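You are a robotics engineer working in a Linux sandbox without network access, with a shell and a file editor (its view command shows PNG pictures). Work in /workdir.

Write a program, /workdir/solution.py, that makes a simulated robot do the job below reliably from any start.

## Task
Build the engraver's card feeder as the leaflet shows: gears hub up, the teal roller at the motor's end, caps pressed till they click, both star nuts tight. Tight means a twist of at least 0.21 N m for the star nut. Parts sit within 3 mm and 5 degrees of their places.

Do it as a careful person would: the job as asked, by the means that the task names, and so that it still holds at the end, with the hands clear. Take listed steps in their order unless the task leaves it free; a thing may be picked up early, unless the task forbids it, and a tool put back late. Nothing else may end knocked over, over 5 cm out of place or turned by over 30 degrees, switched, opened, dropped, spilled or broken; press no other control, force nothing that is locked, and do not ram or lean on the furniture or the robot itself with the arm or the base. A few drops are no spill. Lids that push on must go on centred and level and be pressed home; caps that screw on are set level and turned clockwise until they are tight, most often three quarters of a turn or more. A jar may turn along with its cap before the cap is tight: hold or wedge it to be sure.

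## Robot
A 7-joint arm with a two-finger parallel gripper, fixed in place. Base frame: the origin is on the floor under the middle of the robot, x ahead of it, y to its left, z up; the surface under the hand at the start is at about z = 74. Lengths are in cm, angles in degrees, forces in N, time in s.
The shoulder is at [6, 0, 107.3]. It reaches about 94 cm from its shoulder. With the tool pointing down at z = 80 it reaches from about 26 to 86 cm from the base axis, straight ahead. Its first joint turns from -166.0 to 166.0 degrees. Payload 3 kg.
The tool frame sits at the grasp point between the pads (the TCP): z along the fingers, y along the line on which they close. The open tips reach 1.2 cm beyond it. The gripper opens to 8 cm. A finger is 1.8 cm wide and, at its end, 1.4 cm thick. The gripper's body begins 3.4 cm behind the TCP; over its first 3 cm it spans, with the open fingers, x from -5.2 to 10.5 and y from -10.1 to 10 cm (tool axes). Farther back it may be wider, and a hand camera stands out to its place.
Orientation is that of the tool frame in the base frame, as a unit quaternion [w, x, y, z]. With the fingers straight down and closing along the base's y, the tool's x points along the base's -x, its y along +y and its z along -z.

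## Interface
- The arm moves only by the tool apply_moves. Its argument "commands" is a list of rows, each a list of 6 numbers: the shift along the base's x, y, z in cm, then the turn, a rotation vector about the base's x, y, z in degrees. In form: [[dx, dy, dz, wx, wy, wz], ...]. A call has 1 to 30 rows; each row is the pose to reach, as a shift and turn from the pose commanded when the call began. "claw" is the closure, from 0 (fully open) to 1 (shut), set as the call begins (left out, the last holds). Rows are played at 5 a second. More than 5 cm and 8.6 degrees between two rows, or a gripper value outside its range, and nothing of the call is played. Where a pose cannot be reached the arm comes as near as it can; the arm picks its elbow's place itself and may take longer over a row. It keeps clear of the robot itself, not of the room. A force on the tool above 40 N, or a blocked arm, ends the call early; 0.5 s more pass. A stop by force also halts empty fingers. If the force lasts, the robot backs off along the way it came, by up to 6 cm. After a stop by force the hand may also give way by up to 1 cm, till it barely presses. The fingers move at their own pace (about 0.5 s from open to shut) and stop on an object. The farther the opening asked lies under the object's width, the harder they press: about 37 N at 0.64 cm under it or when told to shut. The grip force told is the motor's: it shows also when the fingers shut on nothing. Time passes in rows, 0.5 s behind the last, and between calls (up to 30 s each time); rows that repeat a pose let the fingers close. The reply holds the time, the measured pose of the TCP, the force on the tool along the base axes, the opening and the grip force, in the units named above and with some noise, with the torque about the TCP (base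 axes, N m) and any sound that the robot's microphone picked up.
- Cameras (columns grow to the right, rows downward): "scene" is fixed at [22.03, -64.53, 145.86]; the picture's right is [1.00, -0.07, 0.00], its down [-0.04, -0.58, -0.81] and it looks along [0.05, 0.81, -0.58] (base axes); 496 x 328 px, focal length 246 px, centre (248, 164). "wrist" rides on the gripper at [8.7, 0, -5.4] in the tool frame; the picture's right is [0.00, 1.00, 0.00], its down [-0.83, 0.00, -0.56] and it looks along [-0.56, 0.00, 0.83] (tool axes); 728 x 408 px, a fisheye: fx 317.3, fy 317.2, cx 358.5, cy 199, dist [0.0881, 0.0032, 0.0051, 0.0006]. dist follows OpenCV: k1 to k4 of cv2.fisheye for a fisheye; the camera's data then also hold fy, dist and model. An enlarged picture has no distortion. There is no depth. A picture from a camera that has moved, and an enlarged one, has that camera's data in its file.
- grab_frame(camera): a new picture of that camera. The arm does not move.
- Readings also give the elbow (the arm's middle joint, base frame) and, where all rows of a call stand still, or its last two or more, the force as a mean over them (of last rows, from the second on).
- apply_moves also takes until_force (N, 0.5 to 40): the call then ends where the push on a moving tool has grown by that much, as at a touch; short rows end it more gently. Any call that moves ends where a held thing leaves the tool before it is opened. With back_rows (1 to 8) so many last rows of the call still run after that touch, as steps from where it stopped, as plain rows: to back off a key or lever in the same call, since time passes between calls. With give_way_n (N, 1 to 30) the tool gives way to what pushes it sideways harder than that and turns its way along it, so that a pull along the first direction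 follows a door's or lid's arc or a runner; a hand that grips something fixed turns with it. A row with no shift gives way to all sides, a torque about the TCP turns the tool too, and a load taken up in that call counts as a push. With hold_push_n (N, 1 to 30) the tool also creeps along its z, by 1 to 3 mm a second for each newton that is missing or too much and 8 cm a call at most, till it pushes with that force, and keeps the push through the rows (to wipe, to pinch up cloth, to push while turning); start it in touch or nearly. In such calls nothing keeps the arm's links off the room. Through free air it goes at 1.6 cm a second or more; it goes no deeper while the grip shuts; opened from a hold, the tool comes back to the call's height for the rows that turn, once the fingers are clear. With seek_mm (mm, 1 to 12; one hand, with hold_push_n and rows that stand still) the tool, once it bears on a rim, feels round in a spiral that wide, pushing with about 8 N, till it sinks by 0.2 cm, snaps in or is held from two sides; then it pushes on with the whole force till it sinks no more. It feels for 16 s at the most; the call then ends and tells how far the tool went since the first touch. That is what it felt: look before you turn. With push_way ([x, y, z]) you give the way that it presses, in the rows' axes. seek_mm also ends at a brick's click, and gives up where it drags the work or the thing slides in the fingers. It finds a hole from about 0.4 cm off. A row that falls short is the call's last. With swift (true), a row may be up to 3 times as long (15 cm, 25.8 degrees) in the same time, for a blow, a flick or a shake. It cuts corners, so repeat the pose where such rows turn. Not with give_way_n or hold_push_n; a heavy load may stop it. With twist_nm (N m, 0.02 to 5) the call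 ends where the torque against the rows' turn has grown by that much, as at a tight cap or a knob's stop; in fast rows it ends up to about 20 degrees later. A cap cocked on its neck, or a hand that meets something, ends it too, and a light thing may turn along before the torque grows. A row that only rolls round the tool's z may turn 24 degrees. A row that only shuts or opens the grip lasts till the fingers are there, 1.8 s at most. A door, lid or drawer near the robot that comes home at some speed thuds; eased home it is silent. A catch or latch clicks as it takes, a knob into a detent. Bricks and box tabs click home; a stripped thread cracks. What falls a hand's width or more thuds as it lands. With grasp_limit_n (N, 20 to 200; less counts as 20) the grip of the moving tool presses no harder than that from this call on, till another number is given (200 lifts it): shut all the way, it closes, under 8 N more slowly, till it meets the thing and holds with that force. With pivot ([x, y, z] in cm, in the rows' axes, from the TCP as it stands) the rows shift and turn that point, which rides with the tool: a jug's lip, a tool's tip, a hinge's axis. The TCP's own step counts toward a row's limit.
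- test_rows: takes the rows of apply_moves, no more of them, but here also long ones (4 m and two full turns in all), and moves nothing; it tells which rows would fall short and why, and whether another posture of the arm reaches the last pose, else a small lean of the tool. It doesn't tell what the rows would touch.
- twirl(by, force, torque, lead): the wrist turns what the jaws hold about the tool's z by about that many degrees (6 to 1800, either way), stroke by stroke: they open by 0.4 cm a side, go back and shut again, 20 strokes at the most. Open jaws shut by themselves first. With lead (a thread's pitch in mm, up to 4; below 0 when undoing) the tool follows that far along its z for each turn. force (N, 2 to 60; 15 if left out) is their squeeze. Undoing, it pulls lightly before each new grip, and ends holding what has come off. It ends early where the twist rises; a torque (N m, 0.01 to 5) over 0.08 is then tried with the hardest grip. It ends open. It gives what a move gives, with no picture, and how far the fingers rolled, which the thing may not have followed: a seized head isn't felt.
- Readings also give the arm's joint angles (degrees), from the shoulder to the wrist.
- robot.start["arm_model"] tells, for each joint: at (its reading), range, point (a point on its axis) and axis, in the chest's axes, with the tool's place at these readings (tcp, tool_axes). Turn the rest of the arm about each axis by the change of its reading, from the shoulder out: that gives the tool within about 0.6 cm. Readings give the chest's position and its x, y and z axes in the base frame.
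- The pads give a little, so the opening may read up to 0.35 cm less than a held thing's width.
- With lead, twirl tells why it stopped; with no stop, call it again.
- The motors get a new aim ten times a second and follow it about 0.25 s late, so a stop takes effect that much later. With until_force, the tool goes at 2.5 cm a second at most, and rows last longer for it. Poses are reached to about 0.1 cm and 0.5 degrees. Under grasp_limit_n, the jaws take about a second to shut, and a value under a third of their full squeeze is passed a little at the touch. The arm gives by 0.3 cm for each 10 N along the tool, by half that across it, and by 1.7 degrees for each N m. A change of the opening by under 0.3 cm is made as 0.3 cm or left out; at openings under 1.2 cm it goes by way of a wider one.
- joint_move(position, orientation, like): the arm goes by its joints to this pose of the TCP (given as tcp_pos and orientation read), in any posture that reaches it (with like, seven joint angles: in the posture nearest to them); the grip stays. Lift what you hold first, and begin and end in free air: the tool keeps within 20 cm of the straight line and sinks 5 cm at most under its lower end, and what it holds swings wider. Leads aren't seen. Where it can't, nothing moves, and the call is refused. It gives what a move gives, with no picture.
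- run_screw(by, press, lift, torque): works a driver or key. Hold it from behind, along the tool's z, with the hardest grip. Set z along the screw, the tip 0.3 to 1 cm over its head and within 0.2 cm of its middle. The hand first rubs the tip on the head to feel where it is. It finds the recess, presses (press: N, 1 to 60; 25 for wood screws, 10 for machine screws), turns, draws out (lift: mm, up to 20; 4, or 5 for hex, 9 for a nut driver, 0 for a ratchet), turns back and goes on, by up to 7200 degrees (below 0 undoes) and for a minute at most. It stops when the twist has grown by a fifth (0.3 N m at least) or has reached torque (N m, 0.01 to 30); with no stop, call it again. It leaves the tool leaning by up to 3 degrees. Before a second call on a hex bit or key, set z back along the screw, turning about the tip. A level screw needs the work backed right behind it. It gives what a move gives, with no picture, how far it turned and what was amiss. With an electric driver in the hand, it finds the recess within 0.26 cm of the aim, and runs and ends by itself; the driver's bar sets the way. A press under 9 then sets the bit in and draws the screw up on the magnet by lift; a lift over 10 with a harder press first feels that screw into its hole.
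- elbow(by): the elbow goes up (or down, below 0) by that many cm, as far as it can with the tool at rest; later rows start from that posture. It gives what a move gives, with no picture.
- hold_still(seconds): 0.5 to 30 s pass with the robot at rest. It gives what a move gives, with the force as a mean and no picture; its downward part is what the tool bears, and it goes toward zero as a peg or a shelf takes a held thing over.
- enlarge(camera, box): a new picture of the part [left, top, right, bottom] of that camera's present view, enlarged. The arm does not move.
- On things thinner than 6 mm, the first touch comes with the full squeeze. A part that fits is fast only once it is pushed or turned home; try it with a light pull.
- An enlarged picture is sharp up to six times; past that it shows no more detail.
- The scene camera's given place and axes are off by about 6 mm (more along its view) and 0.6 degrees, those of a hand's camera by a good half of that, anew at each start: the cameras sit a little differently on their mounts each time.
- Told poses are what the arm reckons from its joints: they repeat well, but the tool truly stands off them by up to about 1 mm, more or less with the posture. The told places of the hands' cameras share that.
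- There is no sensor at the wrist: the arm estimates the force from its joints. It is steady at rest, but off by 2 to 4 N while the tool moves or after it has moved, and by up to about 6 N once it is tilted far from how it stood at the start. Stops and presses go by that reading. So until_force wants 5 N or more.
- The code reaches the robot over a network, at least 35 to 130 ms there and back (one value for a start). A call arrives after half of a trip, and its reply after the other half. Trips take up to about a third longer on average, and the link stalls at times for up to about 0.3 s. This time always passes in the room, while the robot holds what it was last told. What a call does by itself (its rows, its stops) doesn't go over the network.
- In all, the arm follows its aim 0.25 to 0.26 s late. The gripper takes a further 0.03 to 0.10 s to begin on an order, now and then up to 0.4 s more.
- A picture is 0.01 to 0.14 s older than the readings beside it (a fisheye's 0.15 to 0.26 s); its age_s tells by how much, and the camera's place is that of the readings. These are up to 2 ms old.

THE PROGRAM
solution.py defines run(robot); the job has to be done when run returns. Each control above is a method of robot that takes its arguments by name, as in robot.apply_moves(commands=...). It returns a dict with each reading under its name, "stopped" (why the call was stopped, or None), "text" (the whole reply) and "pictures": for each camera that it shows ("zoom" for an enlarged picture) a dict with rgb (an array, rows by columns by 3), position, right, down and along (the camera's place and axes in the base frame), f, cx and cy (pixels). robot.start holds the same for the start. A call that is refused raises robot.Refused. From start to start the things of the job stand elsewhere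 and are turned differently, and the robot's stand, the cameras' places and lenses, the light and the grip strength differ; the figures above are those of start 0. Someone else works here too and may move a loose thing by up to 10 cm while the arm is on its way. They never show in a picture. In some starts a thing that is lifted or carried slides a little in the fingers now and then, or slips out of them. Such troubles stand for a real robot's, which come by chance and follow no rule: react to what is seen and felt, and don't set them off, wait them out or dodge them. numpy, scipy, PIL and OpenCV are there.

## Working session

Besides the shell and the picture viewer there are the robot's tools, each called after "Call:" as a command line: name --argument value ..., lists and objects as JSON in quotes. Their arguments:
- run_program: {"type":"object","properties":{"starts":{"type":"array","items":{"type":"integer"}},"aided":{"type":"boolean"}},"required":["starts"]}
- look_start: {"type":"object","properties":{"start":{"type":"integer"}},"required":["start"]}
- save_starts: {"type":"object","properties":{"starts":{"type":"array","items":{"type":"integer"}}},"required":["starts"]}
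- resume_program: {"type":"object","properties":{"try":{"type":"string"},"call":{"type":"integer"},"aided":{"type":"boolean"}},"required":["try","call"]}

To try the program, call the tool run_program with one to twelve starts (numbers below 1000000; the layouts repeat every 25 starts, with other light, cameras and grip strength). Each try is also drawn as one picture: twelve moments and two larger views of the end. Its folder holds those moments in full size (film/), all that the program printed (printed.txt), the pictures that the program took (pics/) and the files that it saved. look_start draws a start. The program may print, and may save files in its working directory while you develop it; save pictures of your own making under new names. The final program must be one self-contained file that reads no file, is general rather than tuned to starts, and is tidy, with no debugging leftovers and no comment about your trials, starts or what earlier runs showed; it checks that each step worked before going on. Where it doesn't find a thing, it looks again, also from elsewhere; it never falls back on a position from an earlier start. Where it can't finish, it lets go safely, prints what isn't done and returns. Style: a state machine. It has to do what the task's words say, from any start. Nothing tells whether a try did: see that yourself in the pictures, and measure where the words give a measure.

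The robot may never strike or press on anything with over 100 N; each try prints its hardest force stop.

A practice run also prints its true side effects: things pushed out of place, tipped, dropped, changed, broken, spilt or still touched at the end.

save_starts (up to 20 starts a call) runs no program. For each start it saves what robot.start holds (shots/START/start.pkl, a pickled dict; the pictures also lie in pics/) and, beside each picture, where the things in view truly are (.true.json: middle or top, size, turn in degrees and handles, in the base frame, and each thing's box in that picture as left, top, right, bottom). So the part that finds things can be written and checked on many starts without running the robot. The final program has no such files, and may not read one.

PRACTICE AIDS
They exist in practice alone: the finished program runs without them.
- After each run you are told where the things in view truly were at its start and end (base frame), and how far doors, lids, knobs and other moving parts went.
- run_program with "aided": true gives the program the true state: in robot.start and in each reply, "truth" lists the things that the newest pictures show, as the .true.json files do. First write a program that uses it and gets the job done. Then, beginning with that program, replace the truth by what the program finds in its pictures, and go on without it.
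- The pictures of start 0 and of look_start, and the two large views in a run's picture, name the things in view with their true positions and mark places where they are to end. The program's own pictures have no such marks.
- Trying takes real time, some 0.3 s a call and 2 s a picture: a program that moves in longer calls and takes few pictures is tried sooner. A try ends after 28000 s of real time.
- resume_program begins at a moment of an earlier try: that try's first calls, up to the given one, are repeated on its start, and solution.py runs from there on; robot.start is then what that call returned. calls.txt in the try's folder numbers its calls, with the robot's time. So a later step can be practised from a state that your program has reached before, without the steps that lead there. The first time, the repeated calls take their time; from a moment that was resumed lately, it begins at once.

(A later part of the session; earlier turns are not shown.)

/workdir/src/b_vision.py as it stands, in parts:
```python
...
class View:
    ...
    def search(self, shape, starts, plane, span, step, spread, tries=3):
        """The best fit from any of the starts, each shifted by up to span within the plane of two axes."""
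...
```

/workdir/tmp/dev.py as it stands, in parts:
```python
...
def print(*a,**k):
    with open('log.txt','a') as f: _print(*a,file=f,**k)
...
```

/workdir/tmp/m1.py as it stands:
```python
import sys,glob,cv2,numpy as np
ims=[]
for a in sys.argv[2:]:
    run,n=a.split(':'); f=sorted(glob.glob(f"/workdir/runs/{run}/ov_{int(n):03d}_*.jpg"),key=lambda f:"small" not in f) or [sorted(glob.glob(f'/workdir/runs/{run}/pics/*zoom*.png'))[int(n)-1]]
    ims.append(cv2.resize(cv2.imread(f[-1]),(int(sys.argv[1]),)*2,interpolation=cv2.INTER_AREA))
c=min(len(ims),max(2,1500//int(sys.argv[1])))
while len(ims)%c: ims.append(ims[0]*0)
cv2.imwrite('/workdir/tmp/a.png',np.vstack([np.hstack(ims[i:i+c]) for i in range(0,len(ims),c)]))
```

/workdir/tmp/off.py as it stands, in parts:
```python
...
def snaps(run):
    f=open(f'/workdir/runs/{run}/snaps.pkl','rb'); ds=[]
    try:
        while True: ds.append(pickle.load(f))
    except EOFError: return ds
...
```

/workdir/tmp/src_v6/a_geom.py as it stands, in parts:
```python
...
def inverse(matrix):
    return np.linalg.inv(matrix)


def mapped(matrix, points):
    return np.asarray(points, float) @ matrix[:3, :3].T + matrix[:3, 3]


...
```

View /workdir/tmp/a.png

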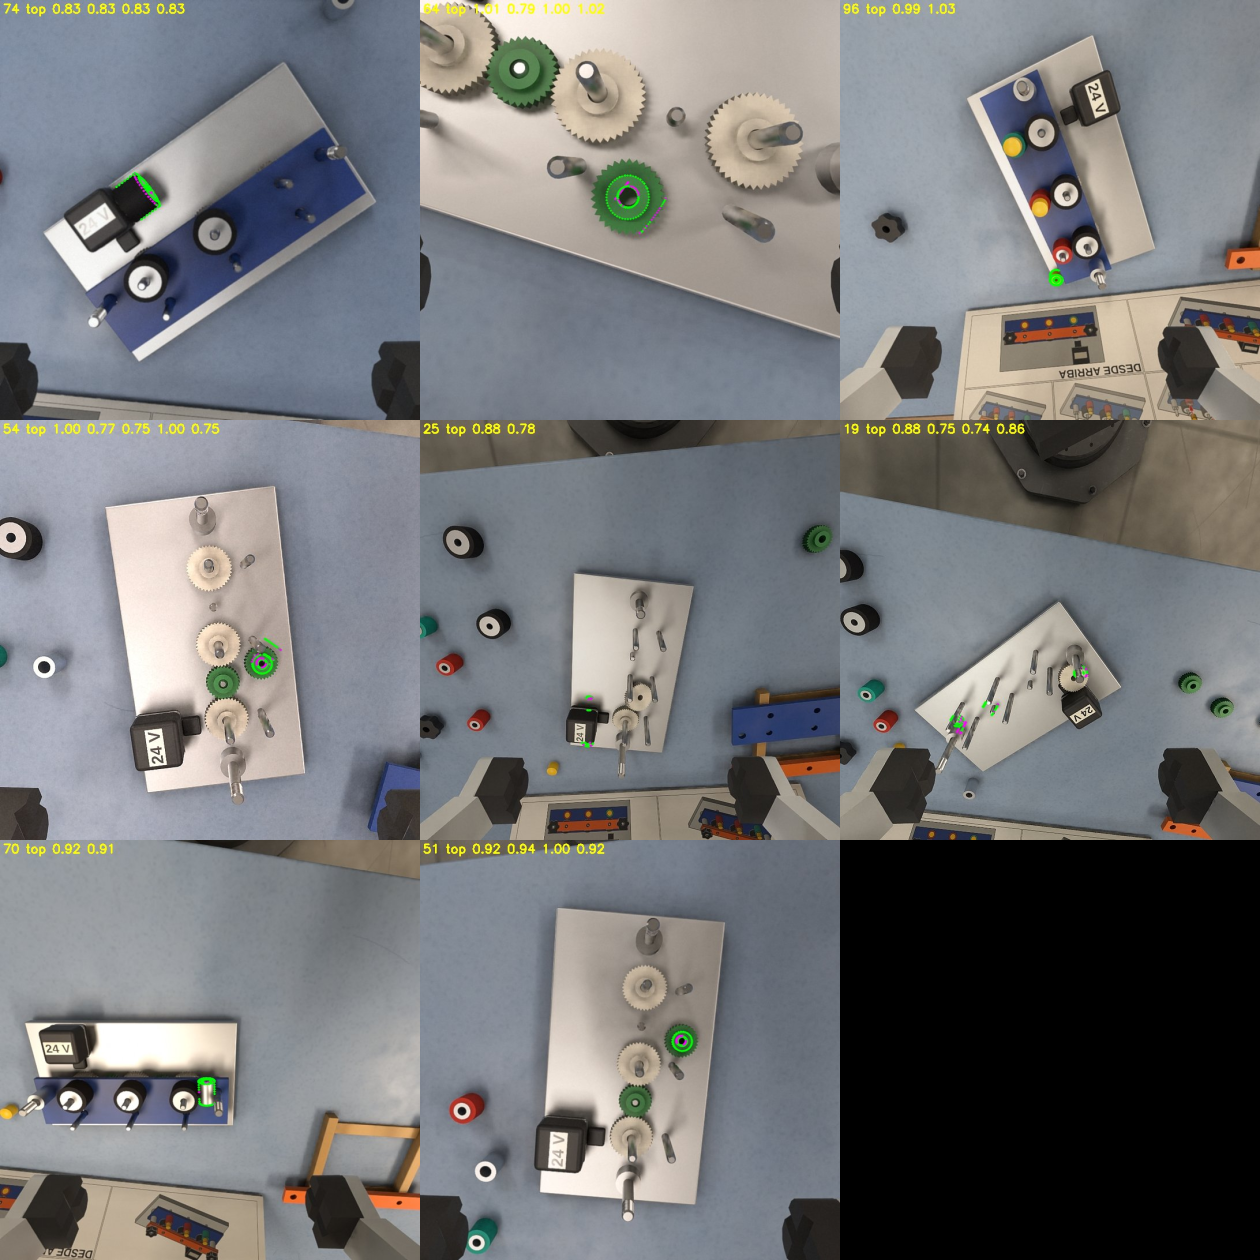

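```bash
cd /workdir/tmp && cat > t32.py <<'E'
from off import *
import re,os
n=0
for d in sorted(glob.glob('/workdir/runs/0[23]*_start*')):
    run=os.path.basename(d)
    if not os.path.exists(d+'/log.txt') or not os.path.exists(d+'/snaps.pkl'): continue
    L=open(d+'/log.txt').read().split('\n'); n+=1
    try: ds=snaps(run)
    except Exception: continue
    job=''
    for l in L:
        if l.startswith('CHOOSE'): job=l[7:30]
        if 'held thing left' in l and "'claw'" not in l:
            c=int(re.search(r'c(\d+)',l).group(1)); p=eval(re.search(r'-> (\[.*?\])',l).group(1))
            s=[x for x in ds if x['call']<c][-1]
            print(run,job,s['state'],np.round(mapped(inverse(s['chassis'][1]),p),1))
print(n)
E
python3 t32.py; cat ../src/a_geom.py | sed -n '/^class Shape/,$p' | head -190
```

```text
022_start0 drive gear at the far e CARRY [  1.1 -11.    5. ]
022_start8 idler gear at the motor GRASP [  6.1 -17.4   4.2]
023_start22 drive roller in the mid GRASP [25.9  7.3  5. ]
023_start9 drive gear at the motor CARRY [-1.9 -4.9  8.6]
027_start26 idler gear at the far e CARRY [  7.8 -10.4   4.8]
027_start27 drive roller in the mid CARRY [ 21.7 -19.1   5. ]
027_start27 drive roller in the mid CARRY [ 8.2 -5.6  9.1]
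027_start39 bearing bar c421 GRASP [-8.9 35.4  5.2]
027_start40 spacer sleeve at the mo CARRY [-7.5  5.7  7.2]
027_start53 drive roller at the mot CARRY [-4.2 11.7  5.1]
028_start52  CHOOSE [20.  -9.3  7.8]
029_start18 deck c184 CARRY [ -5.  -18.9   5.3]
030_start15 idler gear at the far e CARRY [ 2.7 -2.2  9.5]
030_start21 red roller at the far e CARRY [-11.2   6.9   6.1]
030_start21 star nut at the far end SET_DOWN [-31.6  22.9   4.7]
030_start23 drive roller in the mid CARRY [ 28.7 -14.1   5. ]
032_start24 drive gear in the middl GRASP [23.5 -8.3  4.4]
033_start100 drive roller in the mid CARRY [0.2 2.4 9.7]
033_start100 spacer sleeve at the mo GRASP [-11.6  21.    5.2]
033_start122 cap at the far end c380 CARRY [13.4 35.9 10.3]
033_start124 drive roller in the mid CARRY [-7.8 22.2  4.8]
035_start18 bearing bar c44 GRASP [-16.  -24.1   5.3]
035_start4 deck c44 GRASP [ 5.1 18.9  5.6]
037_start129 bearing bar c452 CARRY [10.7 23.6  9.7]
037_start131 star nut at the motor's CARRY [-24.5   3.4   4.7]
038_start21 red roller in the middl SET_DOWN [22.5 -0.2  4.8]
038_start9 drive gear at the far e GRASP [  2.3 -16.7   4.4]
038_start9 spacer sleeve at the fa GRASP [7.8 9.8 5.2]
101
class Shape:
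    """A kind of thing. Its origin is the middle of its underside; a loose part's bore runs along z."""
    name: str
    colour: str
    height: float
    width: float                 # between the jaws
    solids: list
    creases: list                # edges that are the same from wherever they are seen
    rounds: list = field(default_factory=list)
    grip_z: float = 0.0          # height of the finger tips over the underside when it is gripped
    period: float = 0.0          # turn about z after which it looks the same; 0 if it is round
    reversible: bool = True      # either end may be up
    teeth: list = field(default_factory=list)    # edges that are smooth only in a coarse picture
    faint: float = 0.0           # share of its edges that the light may wash out when it stands upright
    even: bool = False           # its edge points are to be spread evenly over the picture

    def edges(self, eye):
        spacing = 0.08 if self.even else 0.25
        pieces = self.creases + [side for cylinder in self.rounds for side in cylinder.sides(eye, spacing)]
        return np.concatenate([p[0] for p in pieces]), np.concatenate([p[1] for p in pieces])

    @cached_property
    def skin(self):
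        return np.concatenate([solid.skin() for solid in self.solids])


@dataclass(eq=False)
class Thing:
    shape: Shape
    pose: np.ndarray
    score: float = 1.0

    def skin(self):
        return mapped(self.pose, self.shape.skin)

    def middle(self):
        return mapped(self.pose, (0, 0, self.shape.height / 2))

    def tipped(self):
        return lean_of(self.pose) > 45

    def on_its_side(self):
        return 45 < lean_of(self.pose) < 135

    def overlaps(self, other):
        """Whether this thing reaches well into the other."""
        middle, skin = (mapped(inverse(other.pose), points) for points in (self.middle(), self.skin()))
        return hidden(middle, middle + 0.7 * (skin - middle), other.shape.solids).any()


# ---------------------------------------------------------------- the kit

def gear(name, colour, radius):
    solids = [Cylinder(radius, 0, 0.9), Cylinder(0.7, 0.9, 1.3)]
    creases = [ring(0.343, 1.3), ring(0.7, 1.3, count=48), ring(0.7, 0.9, count=24), ring(0.343, 0)]
    teeth = [ring(radius + 0.03, z, count=48) for z in (0, 0.9)]
    return Shape(name, colour, 1.3, 2 * radius, solids, creases, grip_z=0.25, reversible=False, teeth=teeth, faint=0.12)


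def roller(name, colour, radius, core):
    tyre = Cylinder(radius, 0.1, 2.1)
    creases = [ring(r, z) for r, z in ((0.343, 0), (core, 0), (radius, 0.1), (radius, 2.1), (core, 2.2), (0.343, 2.2))]
    return Shape(name, colour, 2.2, 2 * radius, [tyre, Cylinder(core, 0, 2.2)], creases, [tyre], 0.8)


def star_nut():
    profile = ((-22, 1.32), (-8, 1.59), (0, 1.604), (8, 1.59), (22, 1.32), (30, 1.305))
    corners = [(r * np.cos(np.radians(lobe + a)), r * np.sin(np.radians(lobe + a)))
               for lobe in range(0, 360, 60) for a, r in profile]
    creases = outline(corners, 1.5) + [ring(0.433, 1.5), ring(0.433, 0), ring(0.8, 0)]
    solids = [Cylinder(1.61, 0.5, 1.5), Cylinder(0.8, 0, 0.5)]
    return Shape("star nut", "dark", 1.5, 3.0, solids, creases, grip_z=0.55, period=60, reversible=False,
                 teeth=outline(corners, 0.5))


def plate(name, colour, half_width, height, holes, period):
    creases = rectangle(10.195, half_width, height) + [ring(r, height, x, y, 20) for x, y, r in holes]
    solid = Box((-10.2, -half_width, 0), (10.2, half_width, height))
    return Shape(name, colour, height, 2 * half_width, [solid], creases, grip_z=-0.25, period=period)


BACK_ROW, FRONT_ROW = -0.68, -3.28
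SHAFTS, IDLER_PINS, POSTS = (-5.6, 0.0, 5.6), (-2.8, 2.8), (-9.0, 9.0)    # the motor's end comes first
BACK_TOP, FRONT_TOP, IDLER_TOP, POST_TOP = 6.95, 6.57, 2.7, 8.05
MOTOR = Box((-7.6, 2.7, 1.2), (-4.1, 6.2, 4.55))


def chassis_shape():
    pins = [Cylinder(0.3, 1.2, top, x, y) for xs, y, top in
            ((SHAFTS, BACK_ROW, BACK_TOP), (SHAFTS, FRONT_ROW, FRONT_TOP), (IDLER_PINS, BACK_ROW, IDLER_TOP)) for x in xs]
    pins += [Cylinder(0.397, 2.8, POST_TOP, x, BACK_ROW) for x in POSTS]
    collars = [Cylinder(0.945, 1.2, 2.8, x, BACK_ROW) for x in POSTS]
    solids = [Box((-10.9, -6.16, 0), (10.9, 6.16, 1.2)), MOTOR, Box((-6.6, 1.3, 1.2), (-5.2, 2.7, 2.3))]
    creases = rectangle(10.93, 6.19, 1.23) + [ring(p.radius - 0.105, p.top, p.x, p.y, 10) for p in pins]
    rounds = [Cylinder(p.radius, p.bottom + 0.3, p.top - 0.2, p.x, p.y) for p in pins]
    return Shape("chassis", "pale", POST_TOP, 12.5, solids + pins + collars, creases, rounds, period=360)


CHASSIS = chassis_shape()
DRIVE_GEAR = gear("drive gear", "pale", 1.55)
IDLER_GEAR = gear("idler gear", "green", 1.15)
DRIVE_ROLLER = roller("drive roller", "dark", 1.45, 1.07)
RED_ROLLER = roller("red roller", "red", 1.0, 0.62)
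TEAL_ROLLER = roller("teal roller", "teal", 1.0, 0.62)
SLEEVE = Shape("spacer sleeve", "metal", 2.4, 1.6, [Cylinder(0.8, 0, 2.4)],
               [ring(r, z) for r in (0.453, 0.8) for z in (0, 2.4)], [Cylinder(0.8, 0, 2.4)], 1.0)
CAP = Shape("cap", "yellow", 1.4, 1.4, [Cylinder(0.7, 0, 1.2)],
            [ring(0.7, 0, count=48), ring(0.7, 1.2, count=48), ring(0.33, 0)], [Cylinder(0.7, 0, 1.2)], 0.35, reversible=False)
STAR_NUT = star_nut()
DECK = plate("deck", "navy", 2.74, 0.6, [(x, y, 0.385) for x in SHAFTS for y in (1.3, -1.3)]
             + [(x, 1.3, 0.48) for x in POSTS], 360)
BAR = plate("bearing bar", "orange", 1.1, 0.8, [(x, 0, 0.365) for x in SHAFTS] + [(x, 0, 0.46) for x in POSTS], 180)
SMALL_PARTS = (DRIVE_GEAR, IDLER_GEAR, DRIVE_ROLLER, RED_ROLLER, TEAL_ROLLER, SLEEVE, CAP, STAR_NUT)
PLATES = (DECK, BAR)
REST = Shape("rest", "pale", 1.4, 12.6, [Box((x - 0.6, -4.7, 0), (x + 0.6, 10.7, 1.4)) for x in (-5.7, 5.7)], [])
LEAFLET = Shape("leaflet", "pale", 0.1, 42.0, [Box((0, -21, -0.1), (30, 21, 0))],
                outline([(0, -21), (30, -21), (30, 21), (0, 21)], 0, 0.6)
                + [line((2, y, 0), (25, y, 0), 1.2) for y in (-20, 20)], period=360)
LEAFLET_STANCE = pose((0.3, 0, 0.48), (0, -60, 0))    # against a level frame on the table under its lower edge


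@dataclass(eq=False)
class Job:
    """One part and its seat, in the frame of the chassis."""
    shape: Shape
    x: float
    y: float
    z: float
    pin_top: float

    def __str__(self):
        where = "at the motor's end" if self.x < 0 else "at the far end" if self.x > 0 else "in the middle"
        return self.shape.name if self.shape in PLATES else f"{self.shape.name} {where}"


def leaflet_jobs():
    def row(shape, xs, y, z, pin_top):
        return [Job(shape, x, y, z, pin_top) for x in xs]

    return (row(DRIVE_GEAR, SHAFTS, BACK_ROW, 1.3, BACK_TOP)
            + row(IDLER_GEAR, IDLER_PINS, BACK_ROW, 1.3, IDLER_TOP)
            + row(DECK, [0], (BACK_ROW + FRONT_ROW) / 2, 2.86, POST_TOP)
            + row(DRIVE_ROLLER, SHAFTS, BACK_ROW, 3.46, BACK_TOP)
            + row(SLEEVE, POSTS, BACK_ROW, 3.46, POST_TOP)
            + row(TEAL_ROLLER, SHAFTS[:1], FRONT_ROW, 3.46, FRONT_TOP)
            + row(RED_ROLLER, SHAFTS[1:], FRONT_ROW, 3.46, FRONT_TOP)
            + row(CAP, SHAFTS, FRONT_ROW, 5.76, FRONT_TOP)
            + row(BAR, [0], BACK_ROW, 5.87, POST_TOP)
            + row(STAR_NUT, POSTS, BACK_ROW, 6.69, POST_TOP))
```

```bash
cd /workdir
for s in 3 7 17 5; do echo "== $s"; tail -n 150 runs/038_start$s/log.txt | grep -A5 "^LOCATE" | grep -v "^--" | cut -c1-130 | tail -22; done; sed -n '/^class Box/,/^class Shape/p' src/a_geom.py
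```

```text
== 3
   v51 small drive r 0.98
GRASP  c215
  c216 t437 apply 2 {'claw': np.float64(0.46)} -> [42.95, 15.74, 78.82] F[0.0, 1.7, -0.4] w4.29 g0.0 q3 5 q7 -32   
  c217 t438 apply 4 {'until_force': 12} -> [42.96, 15.68, 75.88] F[1.4, 1.0, -0.9] w4.29 g0.1 q3 3 q7 -30   
LOCATE  c232
  c233 t461 apply 9 {'claw': 0.0} -> [62.6, 13.11, 84.02] F[0.7, 1.2, 0.5] w8.01 g0.0 q3 4 q7 -35   
   v55 small cap 1.00, drive r 0.99
GRASP  c235
  c236 t464 apply 2 {'claw': np.float64(0.46)} -> [62.71, 13.13, 78.83] F[0.3, 0.5, 0.3] w4.29 g0.2 q3 3 q7 -34   
  c237 t466 apply 4 {'until_force': 12} -> [62.66, 13.12, 75.85] F[1.2, -0.2, -0.2] w4.29 g0.0 q3 3 q7 -34   
LOCATE  c246
  c247 t490 apply 8 {'claw': 0.0} -> [64.67, 5.73, 84.04] F[-0.6, 1.1, -2.4] w8.01 g0.1 q3 1 q7 -44   
   v57 small drive r 0.97, spacer  0.96
GRASP  c249
  c250 t494 apply 2 {'claw': np.float64(0.46)} -> [64.84, 5.57, 78.9] F[0.8, 1.0, -0.7] w4.29 g0.0 q3 -1 q7 -36   
  c251 t496 apply 4 {'until_force': 12} -> [64.8, 5.53, 75.83] F[-1.4, 1.3, -1.8] w4.29 g0.0 q3 -2 q7 -36   
LOCATE  c299
  c300 t618 apply 3 {} -> [49.43, 40.28, 108.05] F[-0.3, 0.3, -0.8] w8.01 g0.0 q3 51 q7 15   
  c301 t620 joint 0 {'position': [49.43, 40.28, 108.05], 'orientation': [-0.223, -0.354, 0.904, -0.089], 'like': [42.8449816057523
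  c302 t626 apply 22 {'claw': 0.0} -> [50.59, 33.98, 86.02] F[0.8, -0.1, -0.6] w8.01 g0.0 q3 14 q7 -134   
  c303 t627 apply 4 {'claw': 0.0} -> [50.6, 34.02, 86.05] F[-0.8, 1.5, 0.0] w8.01 g0.0 q3 27 q7 -164   
   v75 small 
== 7
   v85 small cap 1.00, cap 0.99
GRASP  c389
  c390 t679 apply 2 {'claw': np.float64(0.65)} -> [76.45, 16.46, 78.53] F[1.5, 2.3, 1.6] w2.81 g0.1 q3 -3 q7 -39   
  c391 t681 apply 4 {'until_force': 12} -> [76.44, 16.52, 75.47] F[1.1, 0.7, 1.4] w2.81 g0.1 q3 -3 q7 -39   
LOCATE  c414
  c415 t710 apply 8 {'claw': 0.0} -> [66.35, 2.76, 83.58] F[0.0, 1.3, 0.2] w8.02 g0.1 q3 -5 q7 -40   
   v90 small cap 1.00, star nu 0.96
GRASP  c417
  c418 t714 apply 2 {'claw': np.float64(0.65)} -> [66.26, 2.88, 78.44] F[0.2, 1.6, 1.8] w2.81 g0.0 q3 -4 q7 -41   
  c419 t716 apply 4 {'until_force': 12} -> [66.28, 2.88, 75.49] F[-0.1, 1.5, -0.1] w2.81 g0.1 q3 -4 q7 -41   
LOCATE  c442
  c443 t747 apply 7 {'claw': 0.0} -> [84.29, 14.6, 83.55] F[0.0, 0.6, -2.8] w8.02 g0.0 q3 4 q7 -52   
   v95 small cap 0.99
GRASP  c445
  c446 t753 apply 2 {'claw': np.float64(0.65)} -> [84.37, 14.51, 78.43] F[-0.6, 0.9, 0.7] w2.81 g0.1 q3 4 q7 -52   
  c447 t755 apply 4 {'until_force': 12} -> [84.41, 14.56, 75.51] F[0.1, -0.8, 2.3] w2.81 g0.1 q3 4 q7 -53   
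LOCATE  c456
  c457 t784 apply 5 {'claw': 0.0} -> [64.31, 29.93, 85.03] F[2.5, -1.1, 0.4] w8.02 g0.0 q3 -0 q7 32   
   v97 small 
CHOOSE cap at the far end c459
SEARCH  c459
  c460 t787 apply 5 {'claw': 0.0} -> [48.33, 29.43, 98.32] F[-1.4, 0.0, -0.8] w8.02 g0.1 q3 2 q7 57   
== 17
  c328 t585 joint 0 {'position': [42.16, 27.88, 108.13], 'orientation': [-0.08, -0.322, 0.943, -0.027], 'like': [37.63285924734936
  c329 t588 apply 13 {'claw': 0.0} -> [45.96, 30.79, 87.19] F[-0.8, -0.6, 1.6] w8.0 g0.1 q3 2 q7 -115   
   v71 small 
CHOOSE spacer sleeve at the far end c331
LOCATE  c334
  c335 t628 apply 5 {'claw': 0.0} -> [45.71, 31.41, 87.21] F[0.0, -0.7, 1.0] w8.0 g0.0 q3 -10 q7 110   
   v73 small 
CHOOSE spacer sleeve at the far end c337
SEARCH  c337
  c338 t650 apply 7 {} -> [45.62, 31.33, 107.95] F[-1.6, -1.7, 1.6] w8.0 g0.0 q3 -7 q7 102   
LOCATE  c363
  c364 t708 apply 17 {'claw': 0.0} -> [45.37, 31.15, 87.14] F[-0.9, -0.9, 0.2] w8.0 g0.1 q3 33 q7 67   
   v86 small 
CHOOSE spacer sleeve at the far end c366
SEARCH  c366
  c367 t712 apply 7 {'claw': 0.0} -> [51.9, 25.36, 99.03] F[-0.3, 1.3, 1.0] w8.0 g0.1 q3 40 q7 9   
LOCATE  c395
  c396 t799 apply 14 {'claw': 0.0} -> [45.93, 30.92, 87.05] F[-1.0, -0.3, -0.6] w8.0 g0.0 q3 -19 q7 -120   
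   v100 small 
CHOOSE spacer sleeve at the far end c398
SEARCH  c398
Giving up: no spacer sleeve is to be found where the hand can take it.
== 5
   v34 small idler g 1.00
GRASP  c123
  c124 t189 apply 2 {'claw': np.float64(0.54)} -> [19.38, 62.63, 78.45] F[0.6, -0.7, -0.9] w3.67 g0.1 q3 21 q7 -27   
  c125 t190 apply 4 {'until_force': 12} -> [19.36, 62.63, 75.42] F[1.0, -0.8, -0.2] w3.67 g0.0 q3 19 q7 -26   
LOCATE  c134
  c135 t214 apply 12 {'claw': 0.0} -> [42.09, 36.77, 85.17] F[1.3, -1.0, -1.5] w7.97 g0.0 q3 12 q7 -56   
   v36 small 
   v36 top idler gear 0.79 [43.13 35.78 76.53] yaw -180.0 lean 179.8
   v36 top idler gear 1.00 [43.07 35.88 75.29] yaw 0.0 lean 0.0
   v36 top idler gear 0.79 [43.13 35.78 76.53] yaw -180.0 lean 179.8
LOCATE  c140
  c141 t244 apply 22 {'claw': 0.0} -> [41.97, 36.33, 88.69] F[0.6, 1.2, -1.5] w7.97 g0.0 q3 13 q7 -86   
  c142 t246 apply 8 {'claw': 0.0} -> [42.3, 36.22, 85.25] F[-0.5, 0.1, -0.3] w7.97 g0.1 q3 18 q7 -134   
   v38 small 
CHOOSE idler gear at the far end c144
SEARCH  c144
LOCATE  c199
  c200 t376 joint 0 {'position': [32.96, -26.74, 118.11], 'orientation': [0.001, 0.382, 0.924, 0.001], 'like': [-44.76527000051767
  c201 t382 apply 22 {'claw': 0.0} -> [46.73, 28.37, 89.07] F[1.4, -0.5, -1.3] w7.97 g0.0 q3 37 q7 -76   
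  c202 t384 apply 9 {'claw': 0.0} -> [41.85, 36.6, 85.06] F[0.1, -0.2, 0.4] w7.97 g0.0 q3 23 q7 -34   
   v64 small 
   v64 top idler gear 1.01 [43.13 35.82 76.55] yaw -180.0 lean 179.9
class Box:
    low: tuple
    high: tuple

    def span(self, origin, rays):
        """Where rays enter and leave the solid, in multiples of their length."""
        enter, leave = slab_span(origin, rays, np.array(self.low), np.array(self.high))
        return enter.max(1), leave.min(1)

    def skin(self):
        ticks = [np.linspace(a, b, int(np.ceil((b - a) / 0.6)) + 1) for a, b in zip(self.low, self.high)]
        points = np.stack(np.meshgrid(*ticks), -1).reshape(-1, 3)
        return points[((points == self.low) | (points == self.high)).any(1)]


@dataclass(frozen=True)
class Cylinder:
    radius: float
    bottom: float
    top: float
    x: float = 0.0
    y: float = 0.0

    def span(self, origin, rays):
        offset = origin[:2] - (self.x, self.y)
        square = (rays[:, :2] ** 2).sum(1) + 1e-12
        middle = -(rays[:, :2] @ offset) / square
        half = np.sqrt(np.maximum(middle ** 2 - (offset @ offset - self.radius ** 2) / square, 0))
        enter, leave = slab_span(origin[2], rays[:, 2], self.bottom, self.top)
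        return np.maximum(enter, middle - half), np.minimum(leave, middle + half)

    def skin(self):
        heights = np.linspace(self.bottom, self.top, int(np.ceil((self.top - self.bottom) / 0.6)) + 1)
        count = int(6 + 10 * self.radius)
        return np.concatenate([ring(self.radius, z, self.x, self.y, count)[0] for z in heights])

    def sides(self, eye, spacing):
        """The two straight edges of the outline as it is seen from the eye."""
        away = eye[:2] - (self.x, self.y)
        spread = np.arccos(min(1.0, self.radius / (np.linalg.norm(away) + 1e-9)))
        edges = []
        for angle in np.arctan2(away[1], away[0]) + np.array([-spread, spread]):
            x, y = self.x + self.radius * np.cos(angle), self.y + self.radius * np.sin(angle)
            edges.append(line((x, y, self.bottom), (x, y, self.top), spacing))
        return edges


def ring(radius, z, x=0.0, y=0.0, count=36):
    """Points on a level circle and the tangents there."""
    angle = np.arange(count) * 2 * np.pi / count
    return (np.c_[x + radius * np.cos(angle), y + radius * np.sin(angle), np.full(count, z)],
            np.c_[-np.sin(angle), np.cos(angle), np.zeros(count)])


def line(start, end, spacing=0.4):
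    start, way = np.array(start, float), np.subtract(end, start)
    count = max(2, int(np.linalg.norm(way) / spacing))
    return start + np.outer((np.arange(count) + 0.5) / count, way), np.tile(unit(way), (count, 1))


def outline(corners, z, spacing=0.4):
    return [line((*a, z), (*b, z), spacing) for a, b in zip(corners, np.roll(corners, -1, 0))]


def rectangle(half_x, half_y, z):
    return outline([(-half_x, -half_y), (half_x, -half_y), (half_x, half_y), (-half_x, half_y)], z)


def hidden(eye, points, solids):
    """Which of the points lie behind one of the solids."""
    rays = points - eye
    length = np.linalg.norm(rays, axis=1)
    behind = np.zeros(len(points), bool)
    for solid in solids:
        enter, leave = solid.span(eye, rays)
        behind |= (np.minimum(leave, 1) - np.maximum(enter, 0)) * length > 0.05
    return behind


@dataclass(eq=False)
class Shape:
```

```bash
cd /workdir && python3 tmp/m1.py 370 038_start3:75 038_start7:97 038_start17:71 038_start17:73 038_start17:86 038_start5:38 038_start14:24 038_start14:40 038_start13:30 038_start13:34 038_start3:56 038_start7:98
```

```text
(no output)
```

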